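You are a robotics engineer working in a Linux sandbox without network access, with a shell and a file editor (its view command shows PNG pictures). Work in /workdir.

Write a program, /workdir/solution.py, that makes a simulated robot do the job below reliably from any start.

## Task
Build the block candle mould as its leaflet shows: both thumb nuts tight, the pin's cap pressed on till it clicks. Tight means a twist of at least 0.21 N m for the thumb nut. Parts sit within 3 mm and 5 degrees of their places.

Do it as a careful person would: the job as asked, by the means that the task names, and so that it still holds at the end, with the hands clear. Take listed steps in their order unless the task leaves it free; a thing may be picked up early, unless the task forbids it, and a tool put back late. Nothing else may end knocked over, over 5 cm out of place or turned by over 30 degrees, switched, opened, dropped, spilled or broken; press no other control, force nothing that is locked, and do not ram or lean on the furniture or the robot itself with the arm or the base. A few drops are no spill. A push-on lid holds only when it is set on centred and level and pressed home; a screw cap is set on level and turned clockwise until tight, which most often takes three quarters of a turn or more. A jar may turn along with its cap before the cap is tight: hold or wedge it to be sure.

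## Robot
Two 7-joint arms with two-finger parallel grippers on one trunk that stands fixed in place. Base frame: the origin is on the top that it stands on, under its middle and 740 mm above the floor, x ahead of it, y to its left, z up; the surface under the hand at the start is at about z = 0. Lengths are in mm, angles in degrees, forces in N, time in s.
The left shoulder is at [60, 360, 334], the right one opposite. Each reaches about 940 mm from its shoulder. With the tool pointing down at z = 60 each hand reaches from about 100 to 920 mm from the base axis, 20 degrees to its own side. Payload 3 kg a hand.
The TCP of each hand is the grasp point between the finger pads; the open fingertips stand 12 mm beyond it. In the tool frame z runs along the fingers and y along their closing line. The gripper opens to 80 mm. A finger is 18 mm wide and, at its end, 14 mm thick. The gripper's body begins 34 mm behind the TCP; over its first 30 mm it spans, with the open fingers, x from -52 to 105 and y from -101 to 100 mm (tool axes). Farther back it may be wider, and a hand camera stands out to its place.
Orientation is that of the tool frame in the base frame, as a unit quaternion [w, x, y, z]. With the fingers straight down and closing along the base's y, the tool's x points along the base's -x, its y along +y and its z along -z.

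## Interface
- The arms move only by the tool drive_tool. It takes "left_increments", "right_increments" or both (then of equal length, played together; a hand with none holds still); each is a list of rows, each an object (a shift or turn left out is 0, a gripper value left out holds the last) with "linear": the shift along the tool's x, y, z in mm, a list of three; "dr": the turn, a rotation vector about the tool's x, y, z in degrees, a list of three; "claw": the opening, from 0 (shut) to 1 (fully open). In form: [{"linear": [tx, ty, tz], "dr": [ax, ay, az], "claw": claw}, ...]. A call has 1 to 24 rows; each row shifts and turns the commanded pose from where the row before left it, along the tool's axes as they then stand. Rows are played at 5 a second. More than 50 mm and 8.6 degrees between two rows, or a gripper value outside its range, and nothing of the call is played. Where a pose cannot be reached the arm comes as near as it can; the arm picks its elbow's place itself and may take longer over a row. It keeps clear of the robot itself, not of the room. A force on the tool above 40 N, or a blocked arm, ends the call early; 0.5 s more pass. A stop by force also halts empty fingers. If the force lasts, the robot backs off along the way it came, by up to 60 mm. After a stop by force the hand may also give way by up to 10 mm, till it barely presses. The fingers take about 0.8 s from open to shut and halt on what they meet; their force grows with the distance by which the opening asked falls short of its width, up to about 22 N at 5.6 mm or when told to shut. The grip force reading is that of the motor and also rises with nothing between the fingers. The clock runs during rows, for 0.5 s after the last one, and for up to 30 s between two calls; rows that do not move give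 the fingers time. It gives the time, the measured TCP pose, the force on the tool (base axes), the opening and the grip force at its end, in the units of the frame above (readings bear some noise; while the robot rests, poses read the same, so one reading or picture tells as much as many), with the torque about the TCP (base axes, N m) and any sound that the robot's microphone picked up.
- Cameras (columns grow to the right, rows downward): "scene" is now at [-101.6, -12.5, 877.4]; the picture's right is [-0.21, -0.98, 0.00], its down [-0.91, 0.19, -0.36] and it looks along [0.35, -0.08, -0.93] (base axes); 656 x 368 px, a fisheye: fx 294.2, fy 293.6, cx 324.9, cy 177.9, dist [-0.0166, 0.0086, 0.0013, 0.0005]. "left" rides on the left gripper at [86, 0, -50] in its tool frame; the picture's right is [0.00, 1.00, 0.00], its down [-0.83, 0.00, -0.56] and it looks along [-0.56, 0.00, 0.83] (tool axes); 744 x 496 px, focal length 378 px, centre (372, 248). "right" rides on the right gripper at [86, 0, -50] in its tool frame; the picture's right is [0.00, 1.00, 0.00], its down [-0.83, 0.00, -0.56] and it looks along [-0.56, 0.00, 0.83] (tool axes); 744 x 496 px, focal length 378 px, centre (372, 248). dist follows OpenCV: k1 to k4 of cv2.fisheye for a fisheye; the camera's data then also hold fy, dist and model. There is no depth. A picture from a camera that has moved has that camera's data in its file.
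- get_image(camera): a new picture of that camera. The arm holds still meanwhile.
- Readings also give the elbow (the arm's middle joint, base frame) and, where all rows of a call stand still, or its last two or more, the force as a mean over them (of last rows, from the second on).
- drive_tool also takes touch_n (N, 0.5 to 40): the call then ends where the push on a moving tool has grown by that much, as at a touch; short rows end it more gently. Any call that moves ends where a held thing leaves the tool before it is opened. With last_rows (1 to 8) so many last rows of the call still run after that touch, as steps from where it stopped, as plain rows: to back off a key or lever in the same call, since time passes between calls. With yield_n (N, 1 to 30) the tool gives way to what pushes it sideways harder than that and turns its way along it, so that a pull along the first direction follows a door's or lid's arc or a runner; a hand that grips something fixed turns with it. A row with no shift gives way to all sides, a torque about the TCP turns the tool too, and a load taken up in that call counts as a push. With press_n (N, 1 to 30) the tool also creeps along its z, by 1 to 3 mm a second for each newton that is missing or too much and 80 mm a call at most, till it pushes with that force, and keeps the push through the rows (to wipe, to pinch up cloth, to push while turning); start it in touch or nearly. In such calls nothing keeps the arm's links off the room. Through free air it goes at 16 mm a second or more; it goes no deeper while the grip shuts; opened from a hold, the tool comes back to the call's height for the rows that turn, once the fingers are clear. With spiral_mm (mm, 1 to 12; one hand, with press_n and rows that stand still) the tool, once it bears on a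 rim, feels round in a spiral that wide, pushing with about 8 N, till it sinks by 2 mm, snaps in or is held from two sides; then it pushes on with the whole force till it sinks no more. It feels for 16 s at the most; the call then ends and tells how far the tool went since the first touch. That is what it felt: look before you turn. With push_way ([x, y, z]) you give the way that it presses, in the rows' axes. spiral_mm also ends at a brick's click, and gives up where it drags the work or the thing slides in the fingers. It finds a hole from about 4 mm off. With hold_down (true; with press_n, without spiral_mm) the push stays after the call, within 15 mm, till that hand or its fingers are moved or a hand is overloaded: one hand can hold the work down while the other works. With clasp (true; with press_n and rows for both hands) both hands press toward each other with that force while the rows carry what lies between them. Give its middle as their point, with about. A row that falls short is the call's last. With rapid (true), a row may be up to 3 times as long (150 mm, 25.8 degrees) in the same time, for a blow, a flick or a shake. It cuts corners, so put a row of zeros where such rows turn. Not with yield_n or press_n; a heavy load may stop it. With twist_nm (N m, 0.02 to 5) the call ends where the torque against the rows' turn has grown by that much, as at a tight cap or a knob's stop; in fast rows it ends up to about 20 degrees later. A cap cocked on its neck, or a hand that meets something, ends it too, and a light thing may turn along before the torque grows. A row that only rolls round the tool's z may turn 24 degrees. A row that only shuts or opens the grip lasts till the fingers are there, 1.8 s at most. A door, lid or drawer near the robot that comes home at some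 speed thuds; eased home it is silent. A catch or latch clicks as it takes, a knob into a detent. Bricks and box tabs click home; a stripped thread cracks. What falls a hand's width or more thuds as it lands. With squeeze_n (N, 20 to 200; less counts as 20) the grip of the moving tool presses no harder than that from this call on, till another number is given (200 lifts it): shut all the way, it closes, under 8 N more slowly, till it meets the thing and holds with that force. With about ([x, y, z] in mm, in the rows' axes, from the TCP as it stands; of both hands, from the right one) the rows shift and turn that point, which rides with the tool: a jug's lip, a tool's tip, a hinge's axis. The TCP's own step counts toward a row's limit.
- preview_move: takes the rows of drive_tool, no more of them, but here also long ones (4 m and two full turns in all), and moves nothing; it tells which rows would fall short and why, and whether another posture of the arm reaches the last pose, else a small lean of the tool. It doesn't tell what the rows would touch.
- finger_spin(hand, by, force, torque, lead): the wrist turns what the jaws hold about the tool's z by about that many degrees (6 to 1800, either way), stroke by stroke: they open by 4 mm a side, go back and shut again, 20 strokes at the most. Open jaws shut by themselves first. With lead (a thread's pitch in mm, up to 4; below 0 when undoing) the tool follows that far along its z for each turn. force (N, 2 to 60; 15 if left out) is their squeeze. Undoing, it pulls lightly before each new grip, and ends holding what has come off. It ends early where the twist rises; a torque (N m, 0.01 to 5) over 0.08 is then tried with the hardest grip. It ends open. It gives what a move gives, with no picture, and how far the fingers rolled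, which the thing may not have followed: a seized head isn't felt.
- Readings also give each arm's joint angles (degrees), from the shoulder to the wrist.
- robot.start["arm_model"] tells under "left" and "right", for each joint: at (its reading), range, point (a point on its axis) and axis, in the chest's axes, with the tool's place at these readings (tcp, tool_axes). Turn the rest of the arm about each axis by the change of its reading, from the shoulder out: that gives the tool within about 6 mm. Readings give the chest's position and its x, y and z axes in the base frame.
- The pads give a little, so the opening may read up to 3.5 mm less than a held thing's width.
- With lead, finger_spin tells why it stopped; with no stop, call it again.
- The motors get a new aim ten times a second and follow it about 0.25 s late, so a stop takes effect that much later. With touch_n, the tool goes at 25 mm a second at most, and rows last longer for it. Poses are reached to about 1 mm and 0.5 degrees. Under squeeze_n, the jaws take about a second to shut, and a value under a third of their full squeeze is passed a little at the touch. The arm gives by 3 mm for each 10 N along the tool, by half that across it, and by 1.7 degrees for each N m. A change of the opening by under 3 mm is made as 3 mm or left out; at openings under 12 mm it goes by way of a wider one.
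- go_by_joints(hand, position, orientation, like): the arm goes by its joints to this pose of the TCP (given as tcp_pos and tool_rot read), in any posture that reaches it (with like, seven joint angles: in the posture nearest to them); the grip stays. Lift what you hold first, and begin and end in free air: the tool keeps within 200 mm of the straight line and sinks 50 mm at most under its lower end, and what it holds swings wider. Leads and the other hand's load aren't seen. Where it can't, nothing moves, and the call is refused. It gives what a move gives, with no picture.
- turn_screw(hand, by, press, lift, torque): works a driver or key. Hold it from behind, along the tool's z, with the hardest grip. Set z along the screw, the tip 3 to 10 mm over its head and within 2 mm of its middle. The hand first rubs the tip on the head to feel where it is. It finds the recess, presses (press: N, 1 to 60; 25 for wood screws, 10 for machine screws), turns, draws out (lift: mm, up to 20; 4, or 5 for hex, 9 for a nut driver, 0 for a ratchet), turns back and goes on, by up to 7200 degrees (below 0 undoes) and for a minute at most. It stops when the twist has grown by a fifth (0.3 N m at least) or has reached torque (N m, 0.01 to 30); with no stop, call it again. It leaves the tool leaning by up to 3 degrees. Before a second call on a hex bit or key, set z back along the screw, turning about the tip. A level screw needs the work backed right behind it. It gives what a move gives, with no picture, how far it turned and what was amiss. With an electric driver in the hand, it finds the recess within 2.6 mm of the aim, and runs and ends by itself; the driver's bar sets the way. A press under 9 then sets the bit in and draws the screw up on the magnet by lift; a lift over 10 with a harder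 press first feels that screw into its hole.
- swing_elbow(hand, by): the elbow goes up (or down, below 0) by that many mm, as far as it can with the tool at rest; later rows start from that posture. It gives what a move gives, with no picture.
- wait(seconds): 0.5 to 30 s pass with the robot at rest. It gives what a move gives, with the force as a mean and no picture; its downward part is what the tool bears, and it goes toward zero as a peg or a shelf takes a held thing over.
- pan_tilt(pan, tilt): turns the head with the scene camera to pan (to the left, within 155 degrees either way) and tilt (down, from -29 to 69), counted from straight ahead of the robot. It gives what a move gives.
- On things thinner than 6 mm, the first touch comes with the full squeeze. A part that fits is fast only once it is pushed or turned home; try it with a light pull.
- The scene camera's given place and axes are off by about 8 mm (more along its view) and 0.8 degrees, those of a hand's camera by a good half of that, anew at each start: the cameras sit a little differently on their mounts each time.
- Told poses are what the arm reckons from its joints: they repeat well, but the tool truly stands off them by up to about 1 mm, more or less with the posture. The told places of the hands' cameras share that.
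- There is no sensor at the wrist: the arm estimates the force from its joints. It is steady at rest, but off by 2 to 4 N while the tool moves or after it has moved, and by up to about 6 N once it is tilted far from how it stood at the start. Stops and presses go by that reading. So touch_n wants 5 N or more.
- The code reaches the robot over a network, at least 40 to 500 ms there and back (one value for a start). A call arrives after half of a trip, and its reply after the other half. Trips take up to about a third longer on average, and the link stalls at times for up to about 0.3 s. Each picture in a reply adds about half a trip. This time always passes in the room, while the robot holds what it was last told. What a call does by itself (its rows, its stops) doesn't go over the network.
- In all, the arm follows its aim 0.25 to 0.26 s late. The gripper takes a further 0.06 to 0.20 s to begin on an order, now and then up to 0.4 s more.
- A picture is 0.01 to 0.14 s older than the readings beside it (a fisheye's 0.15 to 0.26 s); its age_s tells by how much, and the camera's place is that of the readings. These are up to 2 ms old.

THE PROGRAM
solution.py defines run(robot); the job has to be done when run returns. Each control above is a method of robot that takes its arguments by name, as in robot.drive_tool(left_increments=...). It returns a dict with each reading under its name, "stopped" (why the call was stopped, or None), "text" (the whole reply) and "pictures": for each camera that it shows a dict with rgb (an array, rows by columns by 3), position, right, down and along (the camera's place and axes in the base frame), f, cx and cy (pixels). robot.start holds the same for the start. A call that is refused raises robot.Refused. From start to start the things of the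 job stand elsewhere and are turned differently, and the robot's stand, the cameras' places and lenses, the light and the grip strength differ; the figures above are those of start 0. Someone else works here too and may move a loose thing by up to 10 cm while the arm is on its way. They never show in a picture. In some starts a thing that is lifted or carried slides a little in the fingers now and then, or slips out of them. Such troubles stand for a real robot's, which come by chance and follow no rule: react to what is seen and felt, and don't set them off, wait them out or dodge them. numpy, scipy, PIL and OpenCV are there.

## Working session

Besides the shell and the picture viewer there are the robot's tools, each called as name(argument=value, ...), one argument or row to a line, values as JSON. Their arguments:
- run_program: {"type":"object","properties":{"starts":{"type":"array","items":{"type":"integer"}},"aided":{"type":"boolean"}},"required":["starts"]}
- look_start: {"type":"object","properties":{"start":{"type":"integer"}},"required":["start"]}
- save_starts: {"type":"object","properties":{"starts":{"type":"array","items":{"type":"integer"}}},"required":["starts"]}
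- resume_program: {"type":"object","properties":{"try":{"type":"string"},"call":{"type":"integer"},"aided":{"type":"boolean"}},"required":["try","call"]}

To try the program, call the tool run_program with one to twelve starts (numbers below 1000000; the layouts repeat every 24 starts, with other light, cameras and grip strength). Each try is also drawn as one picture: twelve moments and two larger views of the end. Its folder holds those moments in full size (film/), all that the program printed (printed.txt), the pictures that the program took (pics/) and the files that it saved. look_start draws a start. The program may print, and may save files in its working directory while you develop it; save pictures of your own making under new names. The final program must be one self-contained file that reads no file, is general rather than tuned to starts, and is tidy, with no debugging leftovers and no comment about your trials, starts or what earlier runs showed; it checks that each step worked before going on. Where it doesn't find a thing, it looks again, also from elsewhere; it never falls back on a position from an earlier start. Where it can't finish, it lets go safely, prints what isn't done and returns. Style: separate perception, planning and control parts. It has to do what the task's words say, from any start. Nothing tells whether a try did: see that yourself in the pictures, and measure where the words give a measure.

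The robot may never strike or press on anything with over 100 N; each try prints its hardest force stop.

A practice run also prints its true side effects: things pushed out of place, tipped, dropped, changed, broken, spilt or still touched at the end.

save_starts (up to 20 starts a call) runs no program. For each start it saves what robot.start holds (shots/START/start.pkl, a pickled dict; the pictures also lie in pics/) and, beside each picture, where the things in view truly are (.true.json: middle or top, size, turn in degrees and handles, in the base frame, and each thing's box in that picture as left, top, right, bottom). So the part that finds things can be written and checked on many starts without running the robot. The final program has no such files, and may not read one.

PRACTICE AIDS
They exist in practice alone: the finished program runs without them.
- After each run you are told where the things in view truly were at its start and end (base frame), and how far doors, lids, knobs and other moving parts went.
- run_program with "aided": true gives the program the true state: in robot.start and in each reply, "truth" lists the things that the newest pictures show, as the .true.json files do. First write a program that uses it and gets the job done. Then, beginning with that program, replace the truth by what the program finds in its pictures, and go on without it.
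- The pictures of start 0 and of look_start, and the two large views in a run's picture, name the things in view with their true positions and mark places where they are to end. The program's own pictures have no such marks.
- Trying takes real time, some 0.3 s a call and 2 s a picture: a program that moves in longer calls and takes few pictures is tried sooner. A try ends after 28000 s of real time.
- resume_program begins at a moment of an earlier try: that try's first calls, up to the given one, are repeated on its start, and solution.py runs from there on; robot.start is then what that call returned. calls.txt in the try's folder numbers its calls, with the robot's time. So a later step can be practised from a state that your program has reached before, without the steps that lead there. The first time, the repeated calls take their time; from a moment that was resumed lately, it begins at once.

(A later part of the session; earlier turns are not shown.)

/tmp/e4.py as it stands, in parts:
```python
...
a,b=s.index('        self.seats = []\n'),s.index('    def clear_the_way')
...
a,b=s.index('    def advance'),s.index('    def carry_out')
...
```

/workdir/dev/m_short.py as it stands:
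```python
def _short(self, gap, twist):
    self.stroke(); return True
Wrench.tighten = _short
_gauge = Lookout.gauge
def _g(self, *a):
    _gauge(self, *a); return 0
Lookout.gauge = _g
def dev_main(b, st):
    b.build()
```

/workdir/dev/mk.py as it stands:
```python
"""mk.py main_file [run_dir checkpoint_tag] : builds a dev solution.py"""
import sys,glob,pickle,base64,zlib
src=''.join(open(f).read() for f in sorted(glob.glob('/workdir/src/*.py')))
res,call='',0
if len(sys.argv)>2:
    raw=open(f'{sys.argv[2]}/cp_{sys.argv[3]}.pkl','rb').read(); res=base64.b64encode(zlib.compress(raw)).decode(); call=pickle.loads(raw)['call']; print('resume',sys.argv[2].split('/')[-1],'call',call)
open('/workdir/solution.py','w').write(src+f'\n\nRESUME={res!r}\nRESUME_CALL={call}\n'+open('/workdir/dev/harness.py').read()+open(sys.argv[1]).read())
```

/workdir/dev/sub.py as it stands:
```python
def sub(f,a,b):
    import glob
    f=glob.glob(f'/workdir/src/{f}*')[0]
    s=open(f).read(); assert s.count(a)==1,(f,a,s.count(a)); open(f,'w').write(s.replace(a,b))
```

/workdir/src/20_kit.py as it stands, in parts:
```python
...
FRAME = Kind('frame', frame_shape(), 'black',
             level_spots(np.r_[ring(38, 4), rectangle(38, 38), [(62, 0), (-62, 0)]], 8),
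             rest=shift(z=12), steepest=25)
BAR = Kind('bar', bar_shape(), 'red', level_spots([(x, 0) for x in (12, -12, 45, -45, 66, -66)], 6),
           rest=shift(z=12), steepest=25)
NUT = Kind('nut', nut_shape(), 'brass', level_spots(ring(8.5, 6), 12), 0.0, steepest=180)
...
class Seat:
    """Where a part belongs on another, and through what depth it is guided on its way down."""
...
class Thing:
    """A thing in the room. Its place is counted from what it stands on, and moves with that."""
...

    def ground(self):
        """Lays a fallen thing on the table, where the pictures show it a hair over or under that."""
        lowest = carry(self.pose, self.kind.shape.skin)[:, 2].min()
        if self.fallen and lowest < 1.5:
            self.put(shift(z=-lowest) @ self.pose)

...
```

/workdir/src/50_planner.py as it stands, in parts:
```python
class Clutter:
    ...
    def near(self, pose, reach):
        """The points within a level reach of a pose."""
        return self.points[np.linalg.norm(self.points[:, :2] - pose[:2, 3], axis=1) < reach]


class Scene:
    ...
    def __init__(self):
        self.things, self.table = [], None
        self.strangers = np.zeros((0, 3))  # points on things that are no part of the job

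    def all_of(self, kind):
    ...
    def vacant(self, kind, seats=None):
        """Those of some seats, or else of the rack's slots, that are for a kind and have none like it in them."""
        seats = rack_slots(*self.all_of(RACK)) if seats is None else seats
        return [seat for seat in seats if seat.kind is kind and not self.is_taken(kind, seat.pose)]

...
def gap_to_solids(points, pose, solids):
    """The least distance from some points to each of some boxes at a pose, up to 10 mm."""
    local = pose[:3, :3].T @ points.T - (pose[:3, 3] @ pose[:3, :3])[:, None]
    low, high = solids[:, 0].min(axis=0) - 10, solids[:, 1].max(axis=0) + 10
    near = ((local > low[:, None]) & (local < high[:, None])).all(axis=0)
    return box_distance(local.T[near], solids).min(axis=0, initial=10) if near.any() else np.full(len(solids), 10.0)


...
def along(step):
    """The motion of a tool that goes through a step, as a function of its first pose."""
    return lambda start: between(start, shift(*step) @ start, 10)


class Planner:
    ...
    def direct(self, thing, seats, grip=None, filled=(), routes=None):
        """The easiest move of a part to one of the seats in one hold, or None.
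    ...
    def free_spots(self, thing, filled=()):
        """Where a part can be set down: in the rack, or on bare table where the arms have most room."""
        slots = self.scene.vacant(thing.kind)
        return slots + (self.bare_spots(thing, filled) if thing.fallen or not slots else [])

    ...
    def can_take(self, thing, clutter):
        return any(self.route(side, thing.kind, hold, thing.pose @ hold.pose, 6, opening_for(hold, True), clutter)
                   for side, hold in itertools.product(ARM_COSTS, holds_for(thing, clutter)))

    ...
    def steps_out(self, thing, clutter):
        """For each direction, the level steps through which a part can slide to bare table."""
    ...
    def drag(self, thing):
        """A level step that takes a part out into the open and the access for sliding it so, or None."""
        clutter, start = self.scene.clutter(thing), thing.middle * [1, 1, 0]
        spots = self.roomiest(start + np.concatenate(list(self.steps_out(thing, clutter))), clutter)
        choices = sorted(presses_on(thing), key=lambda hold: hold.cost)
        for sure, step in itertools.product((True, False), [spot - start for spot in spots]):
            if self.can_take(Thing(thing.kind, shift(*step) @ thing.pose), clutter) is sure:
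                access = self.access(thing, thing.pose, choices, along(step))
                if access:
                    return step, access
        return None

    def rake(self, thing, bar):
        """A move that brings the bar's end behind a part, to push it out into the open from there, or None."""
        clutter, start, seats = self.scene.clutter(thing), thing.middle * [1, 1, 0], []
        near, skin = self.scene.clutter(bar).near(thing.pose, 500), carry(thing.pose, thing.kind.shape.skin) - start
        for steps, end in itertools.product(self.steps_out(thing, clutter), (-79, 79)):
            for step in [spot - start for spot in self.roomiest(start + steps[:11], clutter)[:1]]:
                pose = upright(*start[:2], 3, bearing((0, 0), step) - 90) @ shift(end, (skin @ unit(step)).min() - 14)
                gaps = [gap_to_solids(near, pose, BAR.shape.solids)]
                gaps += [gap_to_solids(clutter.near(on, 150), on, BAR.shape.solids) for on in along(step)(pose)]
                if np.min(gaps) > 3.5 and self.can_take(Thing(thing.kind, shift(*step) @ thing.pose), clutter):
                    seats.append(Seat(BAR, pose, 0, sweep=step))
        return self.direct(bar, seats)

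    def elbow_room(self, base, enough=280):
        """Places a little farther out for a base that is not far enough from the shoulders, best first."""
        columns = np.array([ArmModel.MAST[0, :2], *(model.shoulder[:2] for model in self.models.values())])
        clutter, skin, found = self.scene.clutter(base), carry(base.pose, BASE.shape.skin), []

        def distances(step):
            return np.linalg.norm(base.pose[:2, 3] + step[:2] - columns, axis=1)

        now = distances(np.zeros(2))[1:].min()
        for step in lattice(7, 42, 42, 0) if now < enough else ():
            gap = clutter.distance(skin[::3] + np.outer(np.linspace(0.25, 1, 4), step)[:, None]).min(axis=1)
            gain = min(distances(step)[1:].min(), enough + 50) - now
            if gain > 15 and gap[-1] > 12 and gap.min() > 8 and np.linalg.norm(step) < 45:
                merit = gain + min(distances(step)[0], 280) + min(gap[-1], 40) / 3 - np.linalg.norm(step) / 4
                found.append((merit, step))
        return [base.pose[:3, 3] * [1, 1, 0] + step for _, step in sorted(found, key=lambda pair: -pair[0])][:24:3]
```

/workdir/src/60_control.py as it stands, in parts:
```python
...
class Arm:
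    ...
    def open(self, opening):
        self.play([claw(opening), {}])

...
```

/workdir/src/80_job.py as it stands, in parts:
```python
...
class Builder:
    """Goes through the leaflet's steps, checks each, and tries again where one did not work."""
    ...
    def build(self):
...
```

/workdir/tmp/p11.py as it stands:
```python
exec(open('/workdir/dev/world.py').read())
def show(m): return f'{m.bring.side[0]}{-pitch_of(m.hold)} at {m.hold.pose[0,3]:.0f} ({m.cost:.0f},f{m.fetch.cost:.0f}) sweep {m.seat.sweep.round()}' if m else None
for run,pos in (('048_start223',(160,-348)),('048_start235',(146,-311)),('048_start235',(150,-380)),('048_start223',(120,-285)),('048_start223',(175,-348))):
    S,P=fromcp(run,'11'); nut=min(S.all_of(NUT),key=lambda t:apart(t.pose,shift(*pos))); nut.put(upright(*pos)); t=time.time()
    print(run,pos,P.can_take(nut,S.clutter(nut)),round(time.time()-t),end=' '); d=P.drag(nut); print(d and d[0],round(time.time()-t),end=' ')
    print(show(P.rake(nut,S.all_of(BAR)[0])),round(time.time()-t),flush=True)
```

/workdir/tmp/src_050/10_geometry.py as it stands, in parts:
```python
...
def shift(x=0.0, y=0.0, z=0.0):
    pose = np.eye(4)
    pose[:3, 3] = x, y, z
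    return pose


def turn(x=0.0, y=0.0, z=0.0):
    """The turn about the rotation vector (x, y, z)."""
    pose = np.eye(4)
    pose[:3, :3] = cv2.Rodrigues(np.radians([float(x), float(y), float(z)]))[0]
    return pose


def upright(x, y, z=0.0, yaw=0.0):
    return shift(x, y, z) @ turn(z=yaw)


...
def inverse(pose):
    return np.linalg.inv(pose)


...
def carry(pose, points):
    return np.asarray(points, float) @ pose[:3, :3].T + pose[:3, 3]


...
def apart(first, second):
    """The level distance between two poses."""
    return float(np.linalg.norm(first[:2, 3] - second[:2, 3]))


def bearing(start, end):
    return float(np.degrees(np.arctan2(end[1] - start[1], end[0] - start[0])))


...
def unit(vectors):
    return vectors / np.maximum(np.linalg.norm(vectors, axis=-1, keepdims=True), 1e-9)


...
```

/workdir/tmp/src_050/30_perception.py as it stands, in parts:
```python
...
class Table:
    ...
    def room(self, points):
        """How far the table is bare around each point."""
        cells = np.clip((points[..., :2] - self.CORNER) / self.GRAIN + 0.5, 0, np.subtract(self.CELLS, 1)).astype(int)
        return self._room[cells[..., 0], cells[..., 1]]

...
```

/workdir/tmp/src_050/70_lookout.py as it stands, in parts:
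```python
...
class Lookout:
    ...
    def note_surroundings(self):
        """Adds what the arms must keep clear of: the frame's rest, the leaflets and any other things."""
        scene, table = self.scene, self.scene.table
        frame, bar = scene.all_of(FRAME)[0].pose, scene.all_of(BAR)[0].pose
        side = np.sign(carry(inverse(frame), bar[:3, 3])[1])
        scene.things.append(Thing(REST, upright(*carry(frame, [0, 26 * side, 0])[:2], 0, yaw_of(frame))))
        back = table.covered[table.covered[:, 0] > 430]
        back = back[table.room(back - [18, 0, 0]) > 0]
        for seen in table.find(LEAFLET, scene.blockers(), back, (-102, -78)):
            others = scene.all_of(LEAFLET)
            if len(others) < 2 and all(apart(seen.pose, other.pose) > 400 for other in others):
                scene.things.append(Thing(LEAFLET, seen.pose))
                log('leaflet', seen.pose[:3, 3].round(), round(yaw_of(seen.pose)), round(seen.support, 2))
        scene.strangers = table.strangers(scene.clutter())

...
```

View /workdir/tmp/m.png

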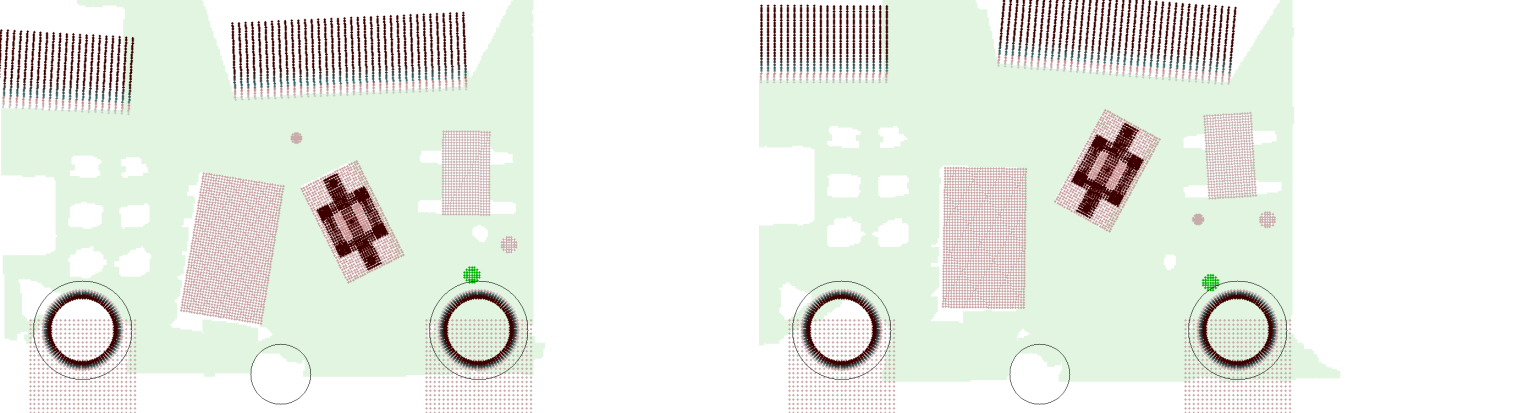

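```bash
cd /workdir; python3 - <<'E'
s=open('src/50_planner.py').read()
a=s.index('    def rake(self, thing, bar):'); b=s.index('    def elbow_room')
s=s[:a]+'''    def rake(self, thing, bar):
        """A move that brings the bar's end behind a part, to push it out into the open from there, or None."""
        clutter, start, seats = self.scene.clutter(thing), thing.middle * [1, 1, 0], []
        skin = carry(thing.pose, thing.kind.shape.skin) - start
        for steps, end, tilt in itertools.product(self.steps_out(thing, clutter), (-1, 1), (0, 25)):
            for step in steps[np.linalg.norm(steps, axis=1) < 125][::-1]:
                tip = upright(*start[:2], 3, bearing((0, 0), step) - 90) @ shift(-10 * end, min(skin @ unit(step)) - 14)
                pose = tip @ turn(y=-tilt * end) @ shift(90 * end)
                if all(gap_to_solids(clutter.near(swept, 120), swept, BAR.shape.solids).min() > 3
                       for swept in [pose, *along(step)(pose)]):
                    seats.append(Seat(BAR, pose, 0, sweep=step))
                    break
        return self.direct(bar, [seat for seat in seats if self.can_take(thing.moved(seat.sweep), clutter)])

'''+s[b:]
s=s.replace("self.can_take(Thing(thing.kind, shift(*step) @ thing.pose), clutter) is sure","self.can_take(thing.moved(step), clutter) is sure")
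open('src/50_planner.py','w').write(s)
exec(open('dev/sub.py').read())
sub('20','''    def ground(self):''','''    def moved(self, step):
        """Its like, a step away."""
        return Thing(self.kind, shift(*step) @ self.pose)

    def ground(self):''')
E
sed -i 's/sweep {m.seat.sweep.round()}/sweep {m.seat.sweep.round()} tilt {tilt_of(m.seat.pose):.0f}/; s/d=P.drag(nut)/d=None/; s/,(.048_start223.,(175,-348))/,("048_start223",(150,-390)),("048_start226",(150,-370)),("048_start227",(140,-320)),("048_start232",(155,-360)),("048_start238",(130,-300))/' tmp/p11.py; OMP_NUM_THREADS=1 python3 tmp/p11.py
```

```text
048_start223 (160, -348) False 6 None 6 l-25 at 45 (6,f0) sweep [ -0. -80.   0.] tilt 25 50
048_start235 (146, -311) False 4 None 4 l-25 at -45 (6,f0) sweep [  31. -116.    0.] tilt 25 35
048_start235 (150, -380) False 4 None 4 r38 at 45 (5,f0) sweep [40. 69.  0.] tilt 0 28
048_start223 (120, -285) False 5 None 5 None 11
048_start223 (150, -390) False 5 None 5 r25 at 45 (5,f0) sweep [30. 52.  0.] tilt 0 43
048_start226 (150, -370) False 4 None 4 None 11
048_start227 (140, -320) False 3 None 3 l38 at -45 (10,f0) sweep [-60. 104.   0.] tilt 25 10
048_start232 (155, -360) False 3 None 3 r-38 at 14 (20,f1) sweep [ -31. -116.    0.] tilt 25 23
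048_start238 (130, -300) False 3 None 3 l-25 at -45 (6,f0) sweep [ 50. -87.   0.] tilt 25 15
```

```bash
cd /workdir; python3 dev/mk.py dev/m_short.py runs/048_start223 11
```

```text
resume 048_start223 call 810
```

resume_program(
  try="048_start223",
  call=810,
  aided=true,
)

```text
start 223: the program ran to its end; ended at 1955 s after 191 calls; force stops 0; side effects: bm bar is still touched; picture: runs/051_start223/film.png
truly, at the start (base frame, mm): mould base middle [260.0, -130.0, 69.0], turned 27.0 degrees; mould pad middle [180.0, -280.0, 7.0], turned -99.0 degrees; corner post middle [319.0, 121.0, 55.0], turned -99.0 degrees; corner post middle [311.0, 72.0, 55.0], turned -99.0 degrees; corner post middle [270.0, 130.0, 55.0], turned -99.0 degrees; corner post middle [262.0, 80.0, 55.0], turned -99.0 degrees; fluted mould wall middle [217.0, 113.0, 48.0], turned -99.0 degrees; fluted mould wall middle [179.0, 119.0, 48.0], turned -99.0 degrees; smooth mould wall middle [142.0, 126.0, 48.0], turned -99.0 degrees; smooth mould wall middle [104.0, 132.0, 48.0], turned -99.0 degrees; top frame middle [371.0, -338.0, 17.0], turned -91.0 degrees; centring bar middle [283.0, -337.0, 16.0], turned -91.0 degrees; thumb nut middle [236.0, -364.0, 7.0], turned -170.0 degrees; pin cap middle [410.0, -28.0, 8.0], turned 84.0 degrees; mould leaflet middle [584.0, -124.0, 133.0], turned -87.0 degrees; light switch rocker middle [735.0, -250.0, 453.0], turned to 7.0 degrees (shut -7.0, open 7.0)
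truly, at the end (base frame, mm): mould base middle [260.0, -130.0, 69.0], turned 27.0 degrees; mould pad middle [260.0, -130.0, 24.0], turned 26.0 degrees; wick pin middle [285.0, -191.0, 21.0], turned 34.0 degrees; corner post middle [327.0, 159.0, 23.0], turned 81.0 degrees; corner post middle [244.0, -180.0, 57.0], turned -153.0 degrees; corner post middle [276.0, -82.0, 57.0], turned -63.0 degrees; corner post middle [309.0, -147.0, 57.0], turned -153.0 degrees; fluted mould wall middle [292.0, -114.0, 64.0], turned -63.0 degrees; fluted mould wall middle [226.0, -145.0, 64.0], turned -62.0 degrees; smooth mould wall middle [278.0, -164.0, 77.0], turned 27.0 degrees; smooth mould wall middle [244.0, -98.0, 64.0], turned 27.0 degrees; top frame middle [259.0, -130.0, 119.0], turned 27.0 degrees; centring bar middle [253.0, -683.0, 449.0], turned -30.0 degrees; thumb nut middle [161.0, -347.0, 7.0], turned -171.0 degrees; thumb nut middle [215.0, -415.0, 7.0], turned 63.0 degrees
truly, parts that move: light switch rocker turns from -7 (shut) to 7 (open) degrees: 7 at the start, 7 to 7 on the way, 7 at the end
Trouble: the nut is not seen where it should be.
The nut is found 77 mm from where it was thought to be, tilted by 0 degrees.
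Trouble: the left hand was stopped: stopped in row 8 (left hand): the force on the tool changed by as much as was asked; the commanded pose now lies on the row's line, as far along as the tool got.
Trouble: the pin is not seen where it should be.
The pin is found 307 mm from where it was thought to be, tilted by 69 degrees.
The pin is no longer in its place.
Trouble: there is no place to set the bar down.
Trouble: there is no place to set the bar down.
Trouble: there is no place to set the bar down.
Giving up: one step has failed too often.
Trouble: there is no place to set the bar down.
Not done: the pin is not in its place, the bar is not in its place, the nut is not in its place, the nut is not in its place, the cap is not in its place.
```

```bash
cd /workdir; grep -n "RAKE" -A62 runs/051_start223/log.txt | cut -c1-190
```

```text
66:RAKE nut [ 160. -346.    7.] [ 23. -87.   0.]
67-845 1619s drive l 2  p [299.3 360.2 539.2] z [0. 0.] F [0.2 2.  0.3] M [ 0.02  0.05 -0.09] w 34.4   
68-846 1621s go_by r 0  p [ 228.4 -669.8  500.7] z [-0.06  0.01] F [ 0.4 -0.2 -0.5] M [-0.02 -0.2   0.08] w 34.4 [-19 -42 -27 126 -19  95 -13]  
69-847 1625s go_by l 0  p [ 271.1 -124.   329.8] z [-0.38 -0.19] F [-0.2  1.1  0.3] M [ 0.21  0.08 -0.06] w 34.4 [  59   -2    0  122   28   64 -108]  
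70-848 1626s drive l 1  p [ 271.4 -123.6  329.9] z [-0.38 -0.19] F [-0.2  1.   0.5] M [ 0.23  0.08 -0.06] w 34.4   
71-849 preview_move every row is in reach
72-850 image left
73-   track 27 base [850] d [ 0.    0.51 -0.   -0.    0.   -0.02] z -0.0 sup 0.62 8
74-   track 28 base [850] d [-0.04  0.52 -0.   -0.   -0.   -0.11] z -0.0 sup 0.62 8
75-   track 29 bar [850] d [ 0.11  0.33 -0.01 -0.02 -0.    0.06] z 116.3 sup 0.77 90
76-   track 30 bar [850] d [-2.15  0.21  2.79 -0.93  1.15  0.11] z 119.1 sup 0.98 92
77-  MOVED bar [-2.15  0.21  2.79 -0.93  1.15  0.11]
78-851 1629s drive l 11  p [ 269.5 -122.5  210.7] z [-0.38 -0.19] F [-2.2  1.3  0.8] M [ 0.15 -0.08  0.1 ] w 34.4 [  58    8    2  129   33   50 -116]  
79-852 image left
80-   track 31 base [850, 852] d [-0.02 -0.63 -0.    0.   -0.    0.02] z -0.0 sup 0.83 12
81-   track 32 base [850, 852] d [-0.15 -0.57 -0.    0.   -0.    0.12] z -0.0 sup 0.83 12
82-   track 33 bar [850, 852] d [-1.39  0.09  0.3  -0.    0.8   0.12] z 116.6 sup 0.67 215
83-   track 34 bar [850, 852] d [ 1.59 -0.78  7.69 -1.02 -1.44 -0.23] z 123.9 sup 0.77 229
84-853 1632s drive l 5  p [ 269.6 -123.6  167. ] z [-0.38 -0.19] F [-1.1  0.6  0.7] M [ 0.16 -0.12 -0.11] w 34.4   
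85-854 image left
86-   track 35 base [850, 852, 854] d [-0.11 -0.73  0.03  0.02 -0.   -0.04] z 0.0 sup 0.71 38
87-   track 36 base [850, 852, 854] d [ 1.88 -0.29 -0.18 -0.02  0.   -0.53] z -0.2 sup 0.65 37
88-   track 37 bar [850, 852, 854] d [ 0.11  0.26  0.4  -0.02 -0.55  0.16] z 117.4 sup 0.54 386
89-   track 38 bar [850, 852, 854] d [ 4.71 -1.36  6.96 -6.43 -1.19 -0.18] z 123.9 sup 0.73 395
90-  MOVED bar [ 4.71 -1.36  6.96 -6.43 -1.19 -0.18]
91-855 1635s drive l 8 {'touch_n': 9} p [ 271.2 -122.6  143.6] z [-0.38 -0.2 ] F [-1.2  1.2  3.2] M [ 0.06 -0.18  0.02] w 34.2 [  62   15    0  130   39   43 -123] stopped in row 8 (left han
92-## Trouble: the left hand was stopped: stopped in row 8 (left hand): the force on the tool changed by as much as was asked; the commanded pose now lies on the row's line, as far along as 
93-856 1637s drive l 6  p [ 270.7 -122.2  167. ] z [-0.38 -0.19] F [-1.   0.7  0.6] M [ 0.05 -0.01 -0.01] w 34.4   
94-857 1638s drive l 5  p [ 271.  -123.1  208.4] z [-0.38 -0.2 ] F [-0.9  1.8 -0.8] M [0.06 0.05 0.09] w 34.4   
95-858 1641s drive l 8  p [ 271.7 -123.4  330.1] z [-0.37 -0.19] F [-1.5  2.6  0.4] M [ 0.01 -0.1   0.  ] w 34.4 [  59   -2    0  122   27   64 -108]  
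96-859 1644s go_by l 0  p [299.4 360.6 540. ] z [ 0. -0.] F [-0.8  1.5 -0.3] M [ 0.04 -0.08 -0.11] w 34.4 [ -1 -54   0 132   0 102  -1]  
97-860 1646s go_by r 0  p [ 391.2 -428.9  509.5] z [-0.56  0.  ] F [ 0.2 -0.8 -0.5] M [ 0.05 -0.22  0.24] w 34.4 [ -2 -16  -5 108  -6 122  -8]  
98-861 1647s drive r 1  p [ 391.2 -429.1  509.3] z [-0.56  0.  ] F [ 0.4 -0.8 -0.4] M [ 0.05 -0.22  0.26] w 34.4   
99-862 image right
100-863 1649s go_by r 0  p [391.1 -59.4 509.3] z [-0.56 -0.  ] F [ 0.7 -0.9 -0.9] M [-0.01 -0.05  0.11] w 34.4 [  2  -2  30  94  20 116  36]  
101-864 1650s drive r 1  p [391.  -59.3 509.3] z [-0.56  0.  ] F [ 0.5 -0.6 -1.1] M [-0.03 -0.04  0.13] w 34.4   
102-865 image right
103-   track 39 base [862, 865] d [ 2.44 -0.69 -0.67  0.   -0.    0.06] z -0.7 sup 0.78 509
104-   track 40 base [862, 865] d [ 2.54 -0.71 -0.74  0.01 -0.02  0.11] z -0.7 sup 0.79 508
105-   track 41 rack [862, 865] d [ 0.59 -0.27 -0.33 -0.01  0.01 -0.01] z -0.3 sup 0.93 439
106-   track 42 nut [862, 865] d [ 0.08 -0.09  0.17 -0.    0.    0.  ] z 0.2 sup 0.91 142
107-   track 43 nut [862, 865] d [-0.63 -1.3   0.06  0.    0.    0.  ] z 0.1 sup 0.89 144
108-   track 44 cap [862, 865] d [-0.03  0.37 -0.15 -0.   -0.    0.  ] z -0.1 sup 0.95 82
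109-MOVE bar right at [45. -0. 13.] lean 0 drop 0 cost 1.6 to [ 259.14 -130.52  116.33] base
110-866 1652s drive r 2  p [391.  -59.3 509.2] z [-0.56  0.  ] F [ 0.4 -0.6 -1.1] M [-0.03 -0.05  0.14] w 34.4   
111-867 1658s go_by r 0  p [ 301.5 -107.8  330.3] z [ 0.06 -0.12] F [ 0.7 -1.3 -0.4] M [ 0.17 -0.07  0.12] w 34.4 [  50  -34   -1  151   -8   66 -154]  
112-868 1658s drive r 1  p [ 301.6 -108.   330.3] z [ 0.06 -0.12] F [ 0.6 -1.1 -0.4] M [ 0.15 -0.07  0.12] w 34.4   
113-869 preview_move every row is in reach
114-870 image right
115-   track 45 base [870] d [ 2.93 -0.78 -0.04  0.    0.    0.05] z -0.0 sup 0.87 132
116-   track 46 bar [870] d [-0.08  0.07  0.05  0.03 -0.11  0.11] z 117.0 sup 0.51 166
117-   track 47 bar [870] d [-2.86 -0.63  5.98  1.12 -0.22  0.08] z 123.0 sup 0.78 169
118-  MOVED bar [-2.86 -0.63  5.98  1.12 -0.22  0.08]
119-871 1662s drive r 11  p [ 299.4 -110.   212. ] z [ 0.06 -0.11] F [-0.4 -1.1 -0.2] M [ 0.03 -0.24  0.08] w 34.4 [  50  -23   -1  162  -10   44 -151]  
120-872 image right
121-   track 48 base [870, 872] d [ 2.92 -0.74 -0.07  0.01  0.01  0.07] z -0.1 sup 0.91 310
122-   track 49 bar [870, 872] d [-0.89  0.03  0.44  0.06 -0.06  0.03] z 117.4 sup 0.58 335
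123-   track 50 bar [870, 872] d [ 0.28 -0.72  6.4   0.06 -0.01 -0.05] z 123.4 sup 0.8 335
124-  MOVED bar [ 0.28 -0.72  6.4   0.06 -0.01 -0.05]
125-873 1664s drive r 5  p [ 299.4 -109.8  172.2] z [ 0.06 -0.11] F [ 1.1 -1.  -0.7] M [ 0.15 -0.08  0.06] w 34.4   
126-874 image right
127-   track 51 base [870, 872, 874] d [ 2.89 -0.93 -0.29  0.02  0.02  0.08] z -0.3 sup 0.9 493
128-   track 52 bar [870, 872, 874] d [-1.33  0.09  0.58  0.06 -0.66 -0.03] z 117.3 sup 0.54 497
```

View /workdir/runs/051_start223/film.png

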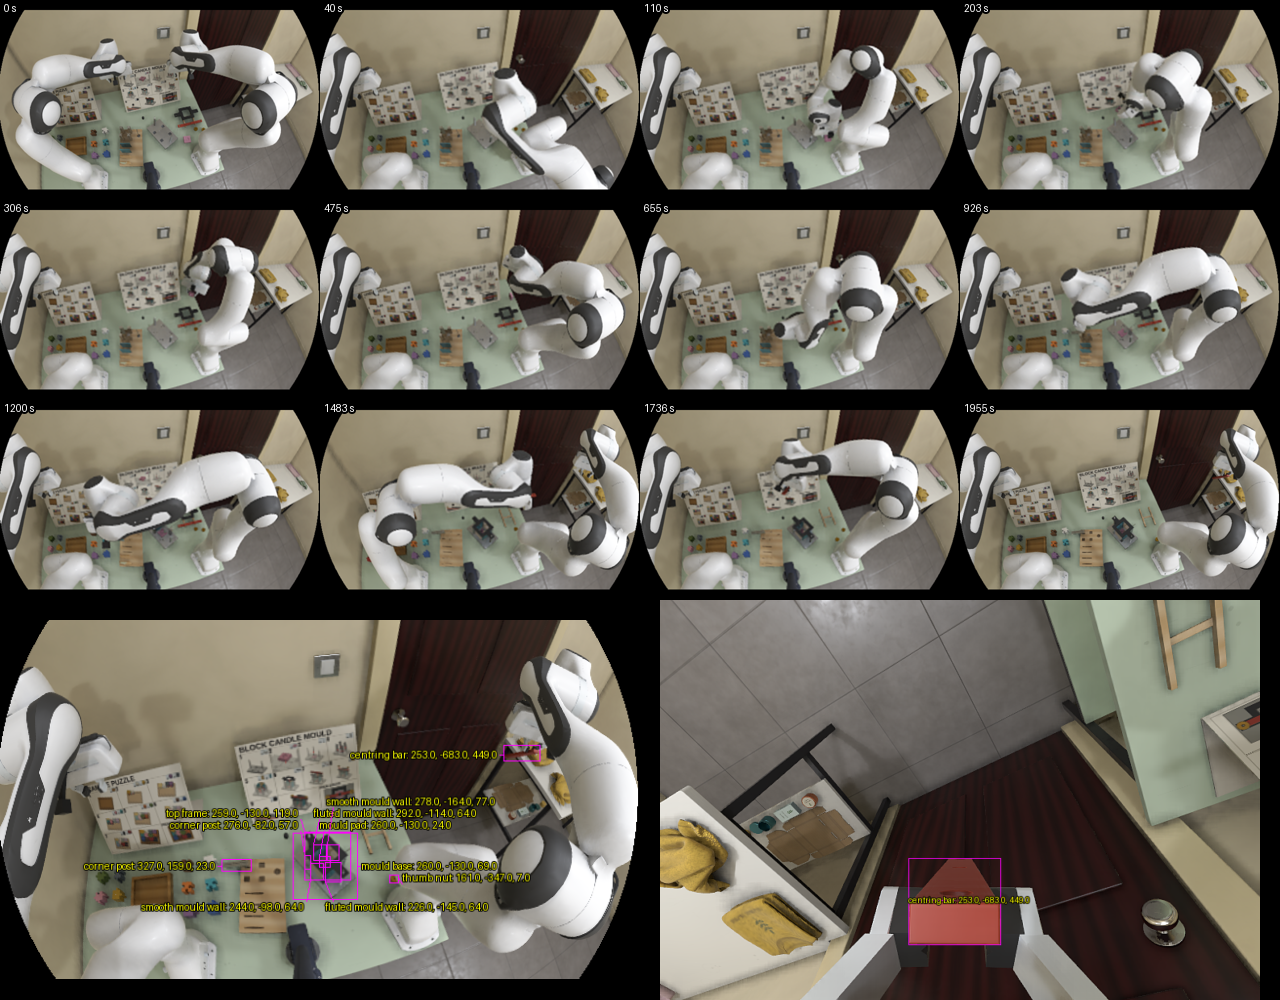

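```bash
cd /workdir; python3 - <<'E'
exec(open('dev/sub.py').read())
sub('50','''        self.things, self.table = [], None
''','''        self.things, self.table = [], None
        self.rests = []  # the seats on which the frame and the bar were laid out
''')
sub('50','''        """Where a part can be set down: in the rack, or on bare table where the arms have most room."""
        slots = self.scene.vacant(thing.kind)
''','''        """Where a part can be set down: in the rack or on its rest, or on bare table where the arms have most room."""
        slots = self.scene.vacant(thing.kind) + self.scene.vacant(thing.kind, self.scene.rests)
''')
sub('70','''        side = np.sign(carry(inverse(frame), bar[:3, 3])[1])
''','''        side = np.sign(carry(inverse(frame), bar[:3, 3])[1])
        scene.rests = [Seat(FRAME, frame, 0), Seat(BAR, bar, 0)]
''')
E
cat > dev/m_rake.py <<'E'
_spare = Builder.spare
def _s(self, kind):
    out = _spare(self, kind)
    if kind is NUT and len(out) == 2 and not any(s.part for s in self.seats if s.kind is NUT) and not getattr(self, '_once', 0):
        far = [t for t in out if apart(t.pose, shift(185, -240)) > 15]
        return far
    if kind is NUT and len(out) == 1: self._once = 1
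    return out
Builder.spare = _s
def dev_main(b, st):
    b.build()
E
python3 dev/mk.py dev/m_rake.py
```

```text
(no output)
```

run_program(
  starts=[223,235,231,220,217,236],
  aided=true,
)

```text
start 223: the program ran to its end; ended at 1747 s after 935 calls; force stops 0; side effects: none; picture: runs/052_start223/film.png
truly, at the start (base frame, mm): mould base middle [260.0, -130.0, 69.0], turned 27.0 degrees; mould pad middle [180.0, -280.0, 7.0], turned -99.0 degrees; corner post middle [319.0, 121.0, 55.0], turned -99.0 degrees; corner post middle [311.0, 72.0, 55.0], turned -99.0 degrees; corner post middle [270.0, 130.0, 55.0], turned -99.0 degrees; corner post middle [262.0, 80.0, 55.0], turned -99.0 degrees; fluted mould wall middle [217.0, 113.0, 48.0], turned -99.0 degrees; fluted mould wall middle [179.0, 119.0, 48.0], turned -99.0 degrees; smooth mould wall middle [142.0, 126.0, 48.0], turned -99.0 degrees; smooth mould wall middle [104.0, 132.0, 48.0], turned -99.0 degrees; top frame middle [371.0, -338.0, 17.0], turned -91.0 degrees; centring bar middle [283.0, -337.0, 16.0], turned -91.0 degrees; thumb nut middle [236.0, -364.0, 7.0], turned -170.0 degrees; pin cap middle [410.0, -28.0, 8.0], turned 84.0 degrees; mould leaflet middle [584.0, -124.0, 133.0], turned -87.0 degrees; light switch rocker middle [735.0, -250.0, 453.0], turned to 7.0 degrees (shut -7.0, open 7.0)
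truly, at the end (base frame, mm): mould base middle [260.0, -130.0, 69.0], turned 26.0 degrees; mould pad middle [260.0, -130.0, 24.0], turned -153.0 degrees; wick pin middle [260.0, -130.0, 85.0], turned 56.0 degrees; corner post middle [243.0, -178.0, 57.0], turned -154.0 degrees; corner post middle [276.0, -82.0, 57.0], turned -64.0 degrees; corner post middle [211.0, -114.0, 57.0], turned -63.0 degrees; fluted mould wall middle [292.0, -114.0, 64.0], turned -64.0 degrees; fluted mould wall middle [227.0, -145.0, 64.0], turned -64.0 degrees; smooth mould wall middle [275.0, -162.0, 64.0], turned 27.0 degrees; smooth mould wall middle [244.0, -98.0, 64.0], turned 26.0 degrees; top frame middle [259.0, -131.0, 112.0], turned 27.0 degrees; centring bar middle [261.0, -130.0, 121.0], turned -154.0 degrees; thumb nut middle [190.0, -165.0, 132.0], turned -156.0 degrees; thumb nut middle [330.0, -95.0, 132.0], turned 84.0 degrees
truly, parts that move: light switch rocker turns from -7 (shut) to 7 (open) degrees: 7 at the start, 7 to 7 on the way, 7 at the end
Trouble: the right arm would fall short on its way down.
Trouble: the left hand was stopped: stopped in row 6 (left hand): the held thing left the tool; the commanded pose is now the measured one.
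The post is no longer in the fingers.
The post is found 2 mm from where it was thought to be, tilted by 0 degrees.
The mould is built.

start 235: the program ran to its end; ended at 1742 s after 892 calls; force stops 0; side effects: none; picture: runs/052_start235/film.png
truly, at the start (base frame, mm): mould base middle [349.0, -123.0, 69.0], turned -29.0 degrees; mould pad middle [164.0, -139.0, 7.0], turned -25.0 degrees; corner post middle [330.0, 150.0, 55.0], turned -91.0 degrees; corner post middle [330.0, 100.0, 55.0], turned -91.0 degrees; corner post middle [280.0, 151.0, 55.0], turned -91.0 degrees; corner post middle [280.0, 101.0, 55.0], turned -91.0 degrees; fluted mould wall middle [230.0, 127.0, 48.0], turned -91.0 degrees; fluted mould wall middle [192.0, 127.0, 48.0], turned -91.0 degrees; smooth mould wall middle [154.0, 128.0, 48.0], turned -91.0 degrees; smooth mould wall middle [116.0, 128.0, 48.0], turned -91.0 degrees; top frame middle [402.0, -344.0, 17.0], turned -86.0 degrees; centring bar middle [315.0, -350.0, 16.0], turned -86.0 degrees; thumb nut middle [260.0, -415.0, 7.0], turned -135.0 degrees; thumb nut middle [185.0, -240.0, 7.0], turned 87.0 degrees; light switch rocker middle [785.0, -250.0, 453.0], turned to 7.0 degrees (shut -7.0, open 7.0); mould leaflet middle [618.0, -142.0, 133.0], turned -95.0 degrees
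truly, at the end (base frame, mm): mould base middle [349.0, -124.0, 69.0], turned -29.0 degrees; mould pad middle [349.0, -124.0, 24.0], turned -119.0 degrees; wick pin middle [349.0, -124.0, 85.0], turned -27.0 degrees; corner post middle [397.0, -110.0, 57.0], turned 61.0 degrees; corner post middle [299.0, -138.0, 57.0], turned -29.0 degrees; corner post middle [334.0, -75.0, 57.0], turned -30.0 degrees; corner post middle [362.0, -173.0, 57.0], turned -29.0 degrees; fluted mould wall middle [380.0, -141.0, 64.0], turned -119.0 degrees; fluted mould wall middle [317.0, -106.0, 64.0], turned 60.0 degrees; smooth mould wall middle [366.0, -93.0, 64.0], turned 151.0 degrees; top frame middle [349.0, -124.0, 112.0], turned 151.0 degrees; centring bar middle [348.0, -124.0, 121.0], turned -29.0 degrees; thumb nut middle [417.0, -162.0, 132.0], turned -148.0 degrees; thumb nut middle [280.0, -86.0, 132.0], turned 118.0 degrees; pin cap middle [349.0, -124.0, 144.0], turned -68.0 degrees
truly, parts that move: light switch rocker turns from -7 (shut) to 7 (open) degrees: 7 at the start, 7 to 7 on the way, 7 at the end
The mould is built.

start 231: the program ran to its end; ended at 1893 s after 1005 calls; force stops 0; side effects: none; picture: runs/052_start231/film.png
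truly, at the start (base frame, mm): mould base middle [326.0, -393.0, 69.0], turned -131.0 degrees; wick pin middle [415.0, -224.0, 64.0], turned 90.0 degrees; corner post middle [441.0, -122.0, 55.0], turned -90.0 degrees; corner post middle [440.0, -172.0, 55.0], turned -90.0 degrees; corner post middle [391.0, -122.0, 55.0], turned -90.0 degrees; corner post middle [390.0, -172.0, 55.0], turned -90.0 degrees; fluted mould wall middle [340.0, -147.0, 48.0], turned -90.0 degrees; fluted mould wall middle [302.0, -147.0, 48.0], turned -90.0 degrees; smooth mould wall middle [264.0, -147.0, 48.0], turned -90.0 degrees; smooth mould wall middle [226.0, -147.0, 48.0], turned -90.0 degrees; top frame middle [434.0, -652.0, 17.0], turned -92.0 degrees; centring bar middle [346.0, -649.0, 16.0], turned -92.0 degrees; mould leaflet middle [615.0, -412.0, 133.0], turned -94.0 degrees; frame rest middle [408.0, -651.0, 6.0], turned -92.0 degrees; puzzle leaflet middle [604.0, 190.0, 133.0], turned -90.0 degrees; white interlocking candle middle [405.0, -52.0, 17.0], turned -85.0 degrees
truly, at the end (base frame, mm): mould base middle [365.0, -405.0, 69.0], turned -129.0 degrees; mould pad middle [366.0, -405.0, 24.0], turned -39.0 degrees; wick pin middle [365.0, -405.0, 85.0], turned 171.0 degrees; corner post middle [370.0, -455.0, 57.0], turned -39.0 degrees; corner post middle [416.0, -399.0, 57.0], turned -40.0 degrees; corner post middle [360.0, -354.0, 57.0], turned -39.0 degrees; corner post middle [315.0, -410.0, 57.0], turned 141.0 degrees; fluted mould wall middle [389.0, -377.0, 64.0], turned 141.0 degrees; fluted mould wall middle [343.0, -433.0, 64.0], turned -39.0 degrees; smooth mould wall middle [392.0, -428.0, 64.0], turned -129.0 degrees; smooth mould wall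 middle [337.0, -382.0, 64.0], turned -129.0 degrees; top frame middle [366.0, -405.0, 112.0], turned -129.0 degrees; centring bar middle [366.0, -405.0, 121.0], turned 51.0 degrees; thumb nut middle [414.0, -344.0, 132.0], turned 38.0 degrees; thumb nut middle [316.0, -465.0, 132.0], turned 1.0 degrees; pin cap middle [365.0, -405.0, 144.0], turned -89.0 degrees
truly, parts that move: light switch rocker turns from -7 (shut) to 7 (open) degrees: 7 at the start, 7 to 7 on the way, 7 at the end
Trouble: the fingers closed to 44 mm on the pad.
Trouble: the right hand was stopped: stopped in row 12 (right hand): the held thing left the tool; the commanded pose is now the measured one.
The nut is no longer in the fingers.
The nut is found 1 mm from where it was thought to be, tilted by 0 degrees.
The mould is built.

start 220: the program ran to its end; ended at 1957 s after 1078 calls; force stops 0; side effects: none; picture: runs/052_start220/film.png
truly, at the start (base frame, mm): mould base middle [322.0, -411.0, 69.0], turned -100.0 degrees; mould pad middle [451.0, -461.0, 7.0], turned 171.0 degrees; wick pin middle [365.0, -249.0, 64.0], turned 95.0 degrees; corner post middle [381.0, -146.0, 55.0], turned -85.0 degrees; corner post middle [385.0, -195.0, 55.0], turned -85.0 degrees; corner post middle [331.0, -150.0, 55.0], turned -85.0 degrees; corner post middle [335.0, -200.0, 55.0], turned -85.0 degrees; fluted mould wall middle [284.0, -179.0, 48.0], turned -85.0 degrees; fluted mould wall middle [246.0, -182.0, 48.0], turned -85.0 degrees; smooth mould wall middle [208.0, -185.0, 48.0], turned -85.0 degrees; smooth mould wall middle [170.0, -188.0, 48.0], turned -85.0 degrees; top frame middle [402.0, -636.0, 17.0], turned -84.0 degrees; centring bar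 middle [315.0, -646.0, 16.0], turned -84.0 degrees; white interlocking candle middle [405.0, -52.0, 17.0], turned -85.0 degrees; puzzle leaflet middle [604.0, 190.0, 133.0], turned -90.0 degrees; brown interlocking candle middle [405.0, 40.0, 17.0], turned -96.0 degrees
truly, at the end (base frame, mm): mould base middle [362.0, -425.0, 69.0], turned -101.0 degrees; mould pad middle [362.0, -425.0, 24.0], turned -11.0 degrees; wick pin middle [362.0, -425.0, 85.0], turned -10.0 degrees; corner post middle [390.0, -468.0, 57.0], turned -100.0 degrees; corner post middle [404.0, -397.0, 57.0], turned 78.0 degrees; corner post middle [319.0, -454.0, 57.0], turned 169.0 degrees; corner post middle [333.0, -383.0, 57.0], turned -11.0 degrees; fluted mould wall middle [369.0, -390.0, 64.0], turned 169.0 degrees; fluted mould wall middle [355.0, -461.0, 64.0], turned 169.0 degrees; smooth mould wall middle [397.0, -433.0, 64.0], turned -101.0 degrees; smooth mould wall middle [326.0, -419.0, 64.0], turned -102.0 degrees; top frame middle [362.0, -425.0, 112.0], turned -101.0 degrees; centring bar middle [362.0, -425.0, 121.0], turned 79.0 degrees; thumb nut middle [347.0, -502.0, 132.0], turned -158.0 degrees; thumb nut middle [376.0, -349.0, 132.0], turned -46.0 degrees; pin cap middle [362.0, -425.0, 144.0], turned 47.0 degrees
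truly, parts that move: light switch rocker turns from -7 (shut) to 7 (open) degrees: 7 at the start, 7 to 7 on the way, 7 at the end
Trouble: the right hand was stopped: stopped in row 5 (right hand): the held thing left the tool; the commanded pose is now the measured one.
The smooth wall is no longer in the fingers.
The smooth wall is found 134 mm from where it was thought to be, tilted by 59 degrees.
The mould is built.

start 217: the program ran to its end; ended at 1786 s after 937 calls; force stops 0; side effects: none; picture: runs/052_start217/film.png
truly, at the start (base frame, mm): mould base middle [382.0, -413.0, 69.0], turned -43.0 degrees; wick pin middle [378.0, -266.0, 64.0], turned 88.0 degrees; corner post middle [407.0, -165.0, 55.0], turned -92.0 degrees; corner post middle [405.0, -215.0, 55.0], turned -92.0 degrees; corner post middle [357.0, -163.0, 55.0], turned -92.0 degrees; corner post middle [355.0, -213.0, 55.0], turned -92.0 degrees; fluted mould wall middle [306.0, -186.0, 48.0], turned -92.0 degrees; fluted mould wall middle [268.0, -184.0, 48.0], turned -92.0 degrees; smooth mould wall middle [230.0, -183.0, 48.0], turned -92.0 degrees; smooth mould wall middle [192.0, -181.0, 48.0], turned -92.0 degrees; top frame middle [410.0, -628.0, 17.0], turned -88.0 degrees; centring bar middle [322.0, -631.0, 16.0], turned -88.0 degrees; frame rest middle [384.0, -629.0, 6.0], turned -88.0 degrees; mould leaflet middle [630.0, -443.0, 133.0], turned -87.0 degrees; white interlocking candle middle [405.0, -52.0, 17.0], turned -85.0 degrees; puzzle leaflet middle [604.0, 190.0, 133.0], turned -90.0 degrees
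truly, at the end (base frame, mm): mould base middle [382.0, -413.0, 69.0], turned -43.0 degrees; mould pad middle [383.0, -413.0, 24.0], turned 47.0 degrees; wick pin middle [382.0, -413.0, 85.0], turned -133.0 degrees; corner post middle [433.0, -412.0, 57.0], turned -43.0 degrees; corner post middle [381.0, -363.0, 57.0], turned -43.0 degrees; corner post middle [384.0, -464.0, 57.0], turned 47.0 degrees; corner post middle [332.0, -415.0, 57.0], turned 137.0 degrees; fluted mould wall middle [356.0, -389.0, 64.0], turned -133.0 degrees; fluted mould wall middle [408.0, -438.0, 64.0], turned -133.0 degrees; smooth mould wall middle [407.0, -387.0, 64.0], turned -43.0 degrees; smooth mould wall middle [358.0, -440.0, 64.0], turned -43.0 degrees; top frame middle [383.0, -414.0, 112.0], turned 137.0 degrees; centring bar middle [383.0, -414.0, 121.0], turned -43.0 degrees; thumb nut middle [439.0, -467.0, 132.0], turned -12.0 degrees; thumb nut middle [326.0, -360.0, 132.0], turned -83.0 degrees; pin cap middle [382.0, -413.0, 144.0], turned -16.0 degrees
truly, parts that move: light switch rocker turns from -7 (shut) to 7 (open) degrees: 7 at the start, 7 to 7 on the way, 7 at the end
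Trouble: there is no free way for the right arm.
Trouble: the right hand was stopped: stopped in row 6 (right hand): the held thing left the tool; the commanded pose is now the measured one.
The nut is no longer in the fingers.
The nut is found 4 mm from where it was thought to be, tilted by 0 degrees.
The mould is built.

start 236: the program ran to its end; ended at 1881 s after 1052 calls; force stops 0; side effects: none; picture: runs/052_start236/film.png
truly, at the start (base frame, mm): mould base middle [308.0, -413.0, 69.0], turned -169.0 degrees; wick pin middle [340.0, -227.0, 64.0], turned 94.0 degrees; corner post middle [358.0, -123.0, 55.0], turned -86.0 degrees; corner post middle [362.0, -173.0, 55.0], turned -86.0 degrees; corner post middle [308.0, -127.0, 55.0], turned -86.0 degrees; corner post middle [312.0, -177.0, 55.0], turned -86.0 degrees; fluted mould wall middle [260.0, -155.0, 48.0], turned -86.0 degrees; fluted mould wall middle [222.0, -158.0, 48.0], turned -86.0 degrees; smooth mould wall middle [184.0, -161.0, 48.0], turned -86.0 degrees; smooth mould wall middle [146.0, -163.0, 48.0], turned -86.0 degrees; top frame middle [440.0, -628.0, 17.0], turned -88.0 degrees; centring bar middle [352.0, -631.0, 16.0], turned -88.0 degrees; thumb nut middle [472.0, -444.0, 7.0], turned -165.0 degrees; pin cap middle [253.0, -536.0, 8.0], turned 122.0 degrees; white interlocking candle middle [405.0, -52.0, 17.0], turned -85.0 degrees; brown interlocking candle middle [405.0, 40.0, 17.0], turned -96.0 degrees
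truly, at the end (base frame, mm): mould base middle [339.0, -437.0, 69.0], turned -165.0 degrees; mould pad middle [340.0, -437.0, 24.0], turned 15.0 degrees; wick pin middle [340.0, -438.0, 85.0], turned 40.0 degrees; corner post middle [314.0, -480.0, 57.0], turned -166.0 degrees; corner post middle [383.0, -462.0, 57.0], turned 15.0 degrees; corner post middle [296.0, -412.0, 57.0], turned 105.0 degrees; corner post middle [365.0, -393.0, 57.0], turned -75.0 degrees; fluted mould wall middle [374.0, -428.0, 64.0], turned -75.0 degrees; fluted mould wall middle [305.0, -446.0, 64.0], turned -75.0 degrees; smooth mould wall middle [349.0, -471.0, 64.0], turned -165.0 degrees; smooth mould wall middle [330.0, -403.0, 64.0], turned 15.0 degrees; top frame middle [339.0, -438.0, 112.0], turned 15.0 degrees; centring bar middle [339.0, -438.0, 121.0], turned 15.0 degrees; thumb nut middle [264.0, -457.0, 132.0], turned 37.0 degrees; thumb nut middle [415.0, -417.0, 132.0], turned 173.0 degrees; pin cap middle [340.0, -438.0, 144.0], turned -134.0 degrees
truly, parts that move: light switch rocker turns from -7 (shut) to 7 (open) degrees: 7 at the start, 7 to 7 on the way, 7 at the end
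Trouble: the frame stopped 11 mm above its place.
Trouble: the cap is not seen where it should be.
The cap is found 1 mm from where it was thought to be, tilted by 0 degrees.
The mould is built.
```

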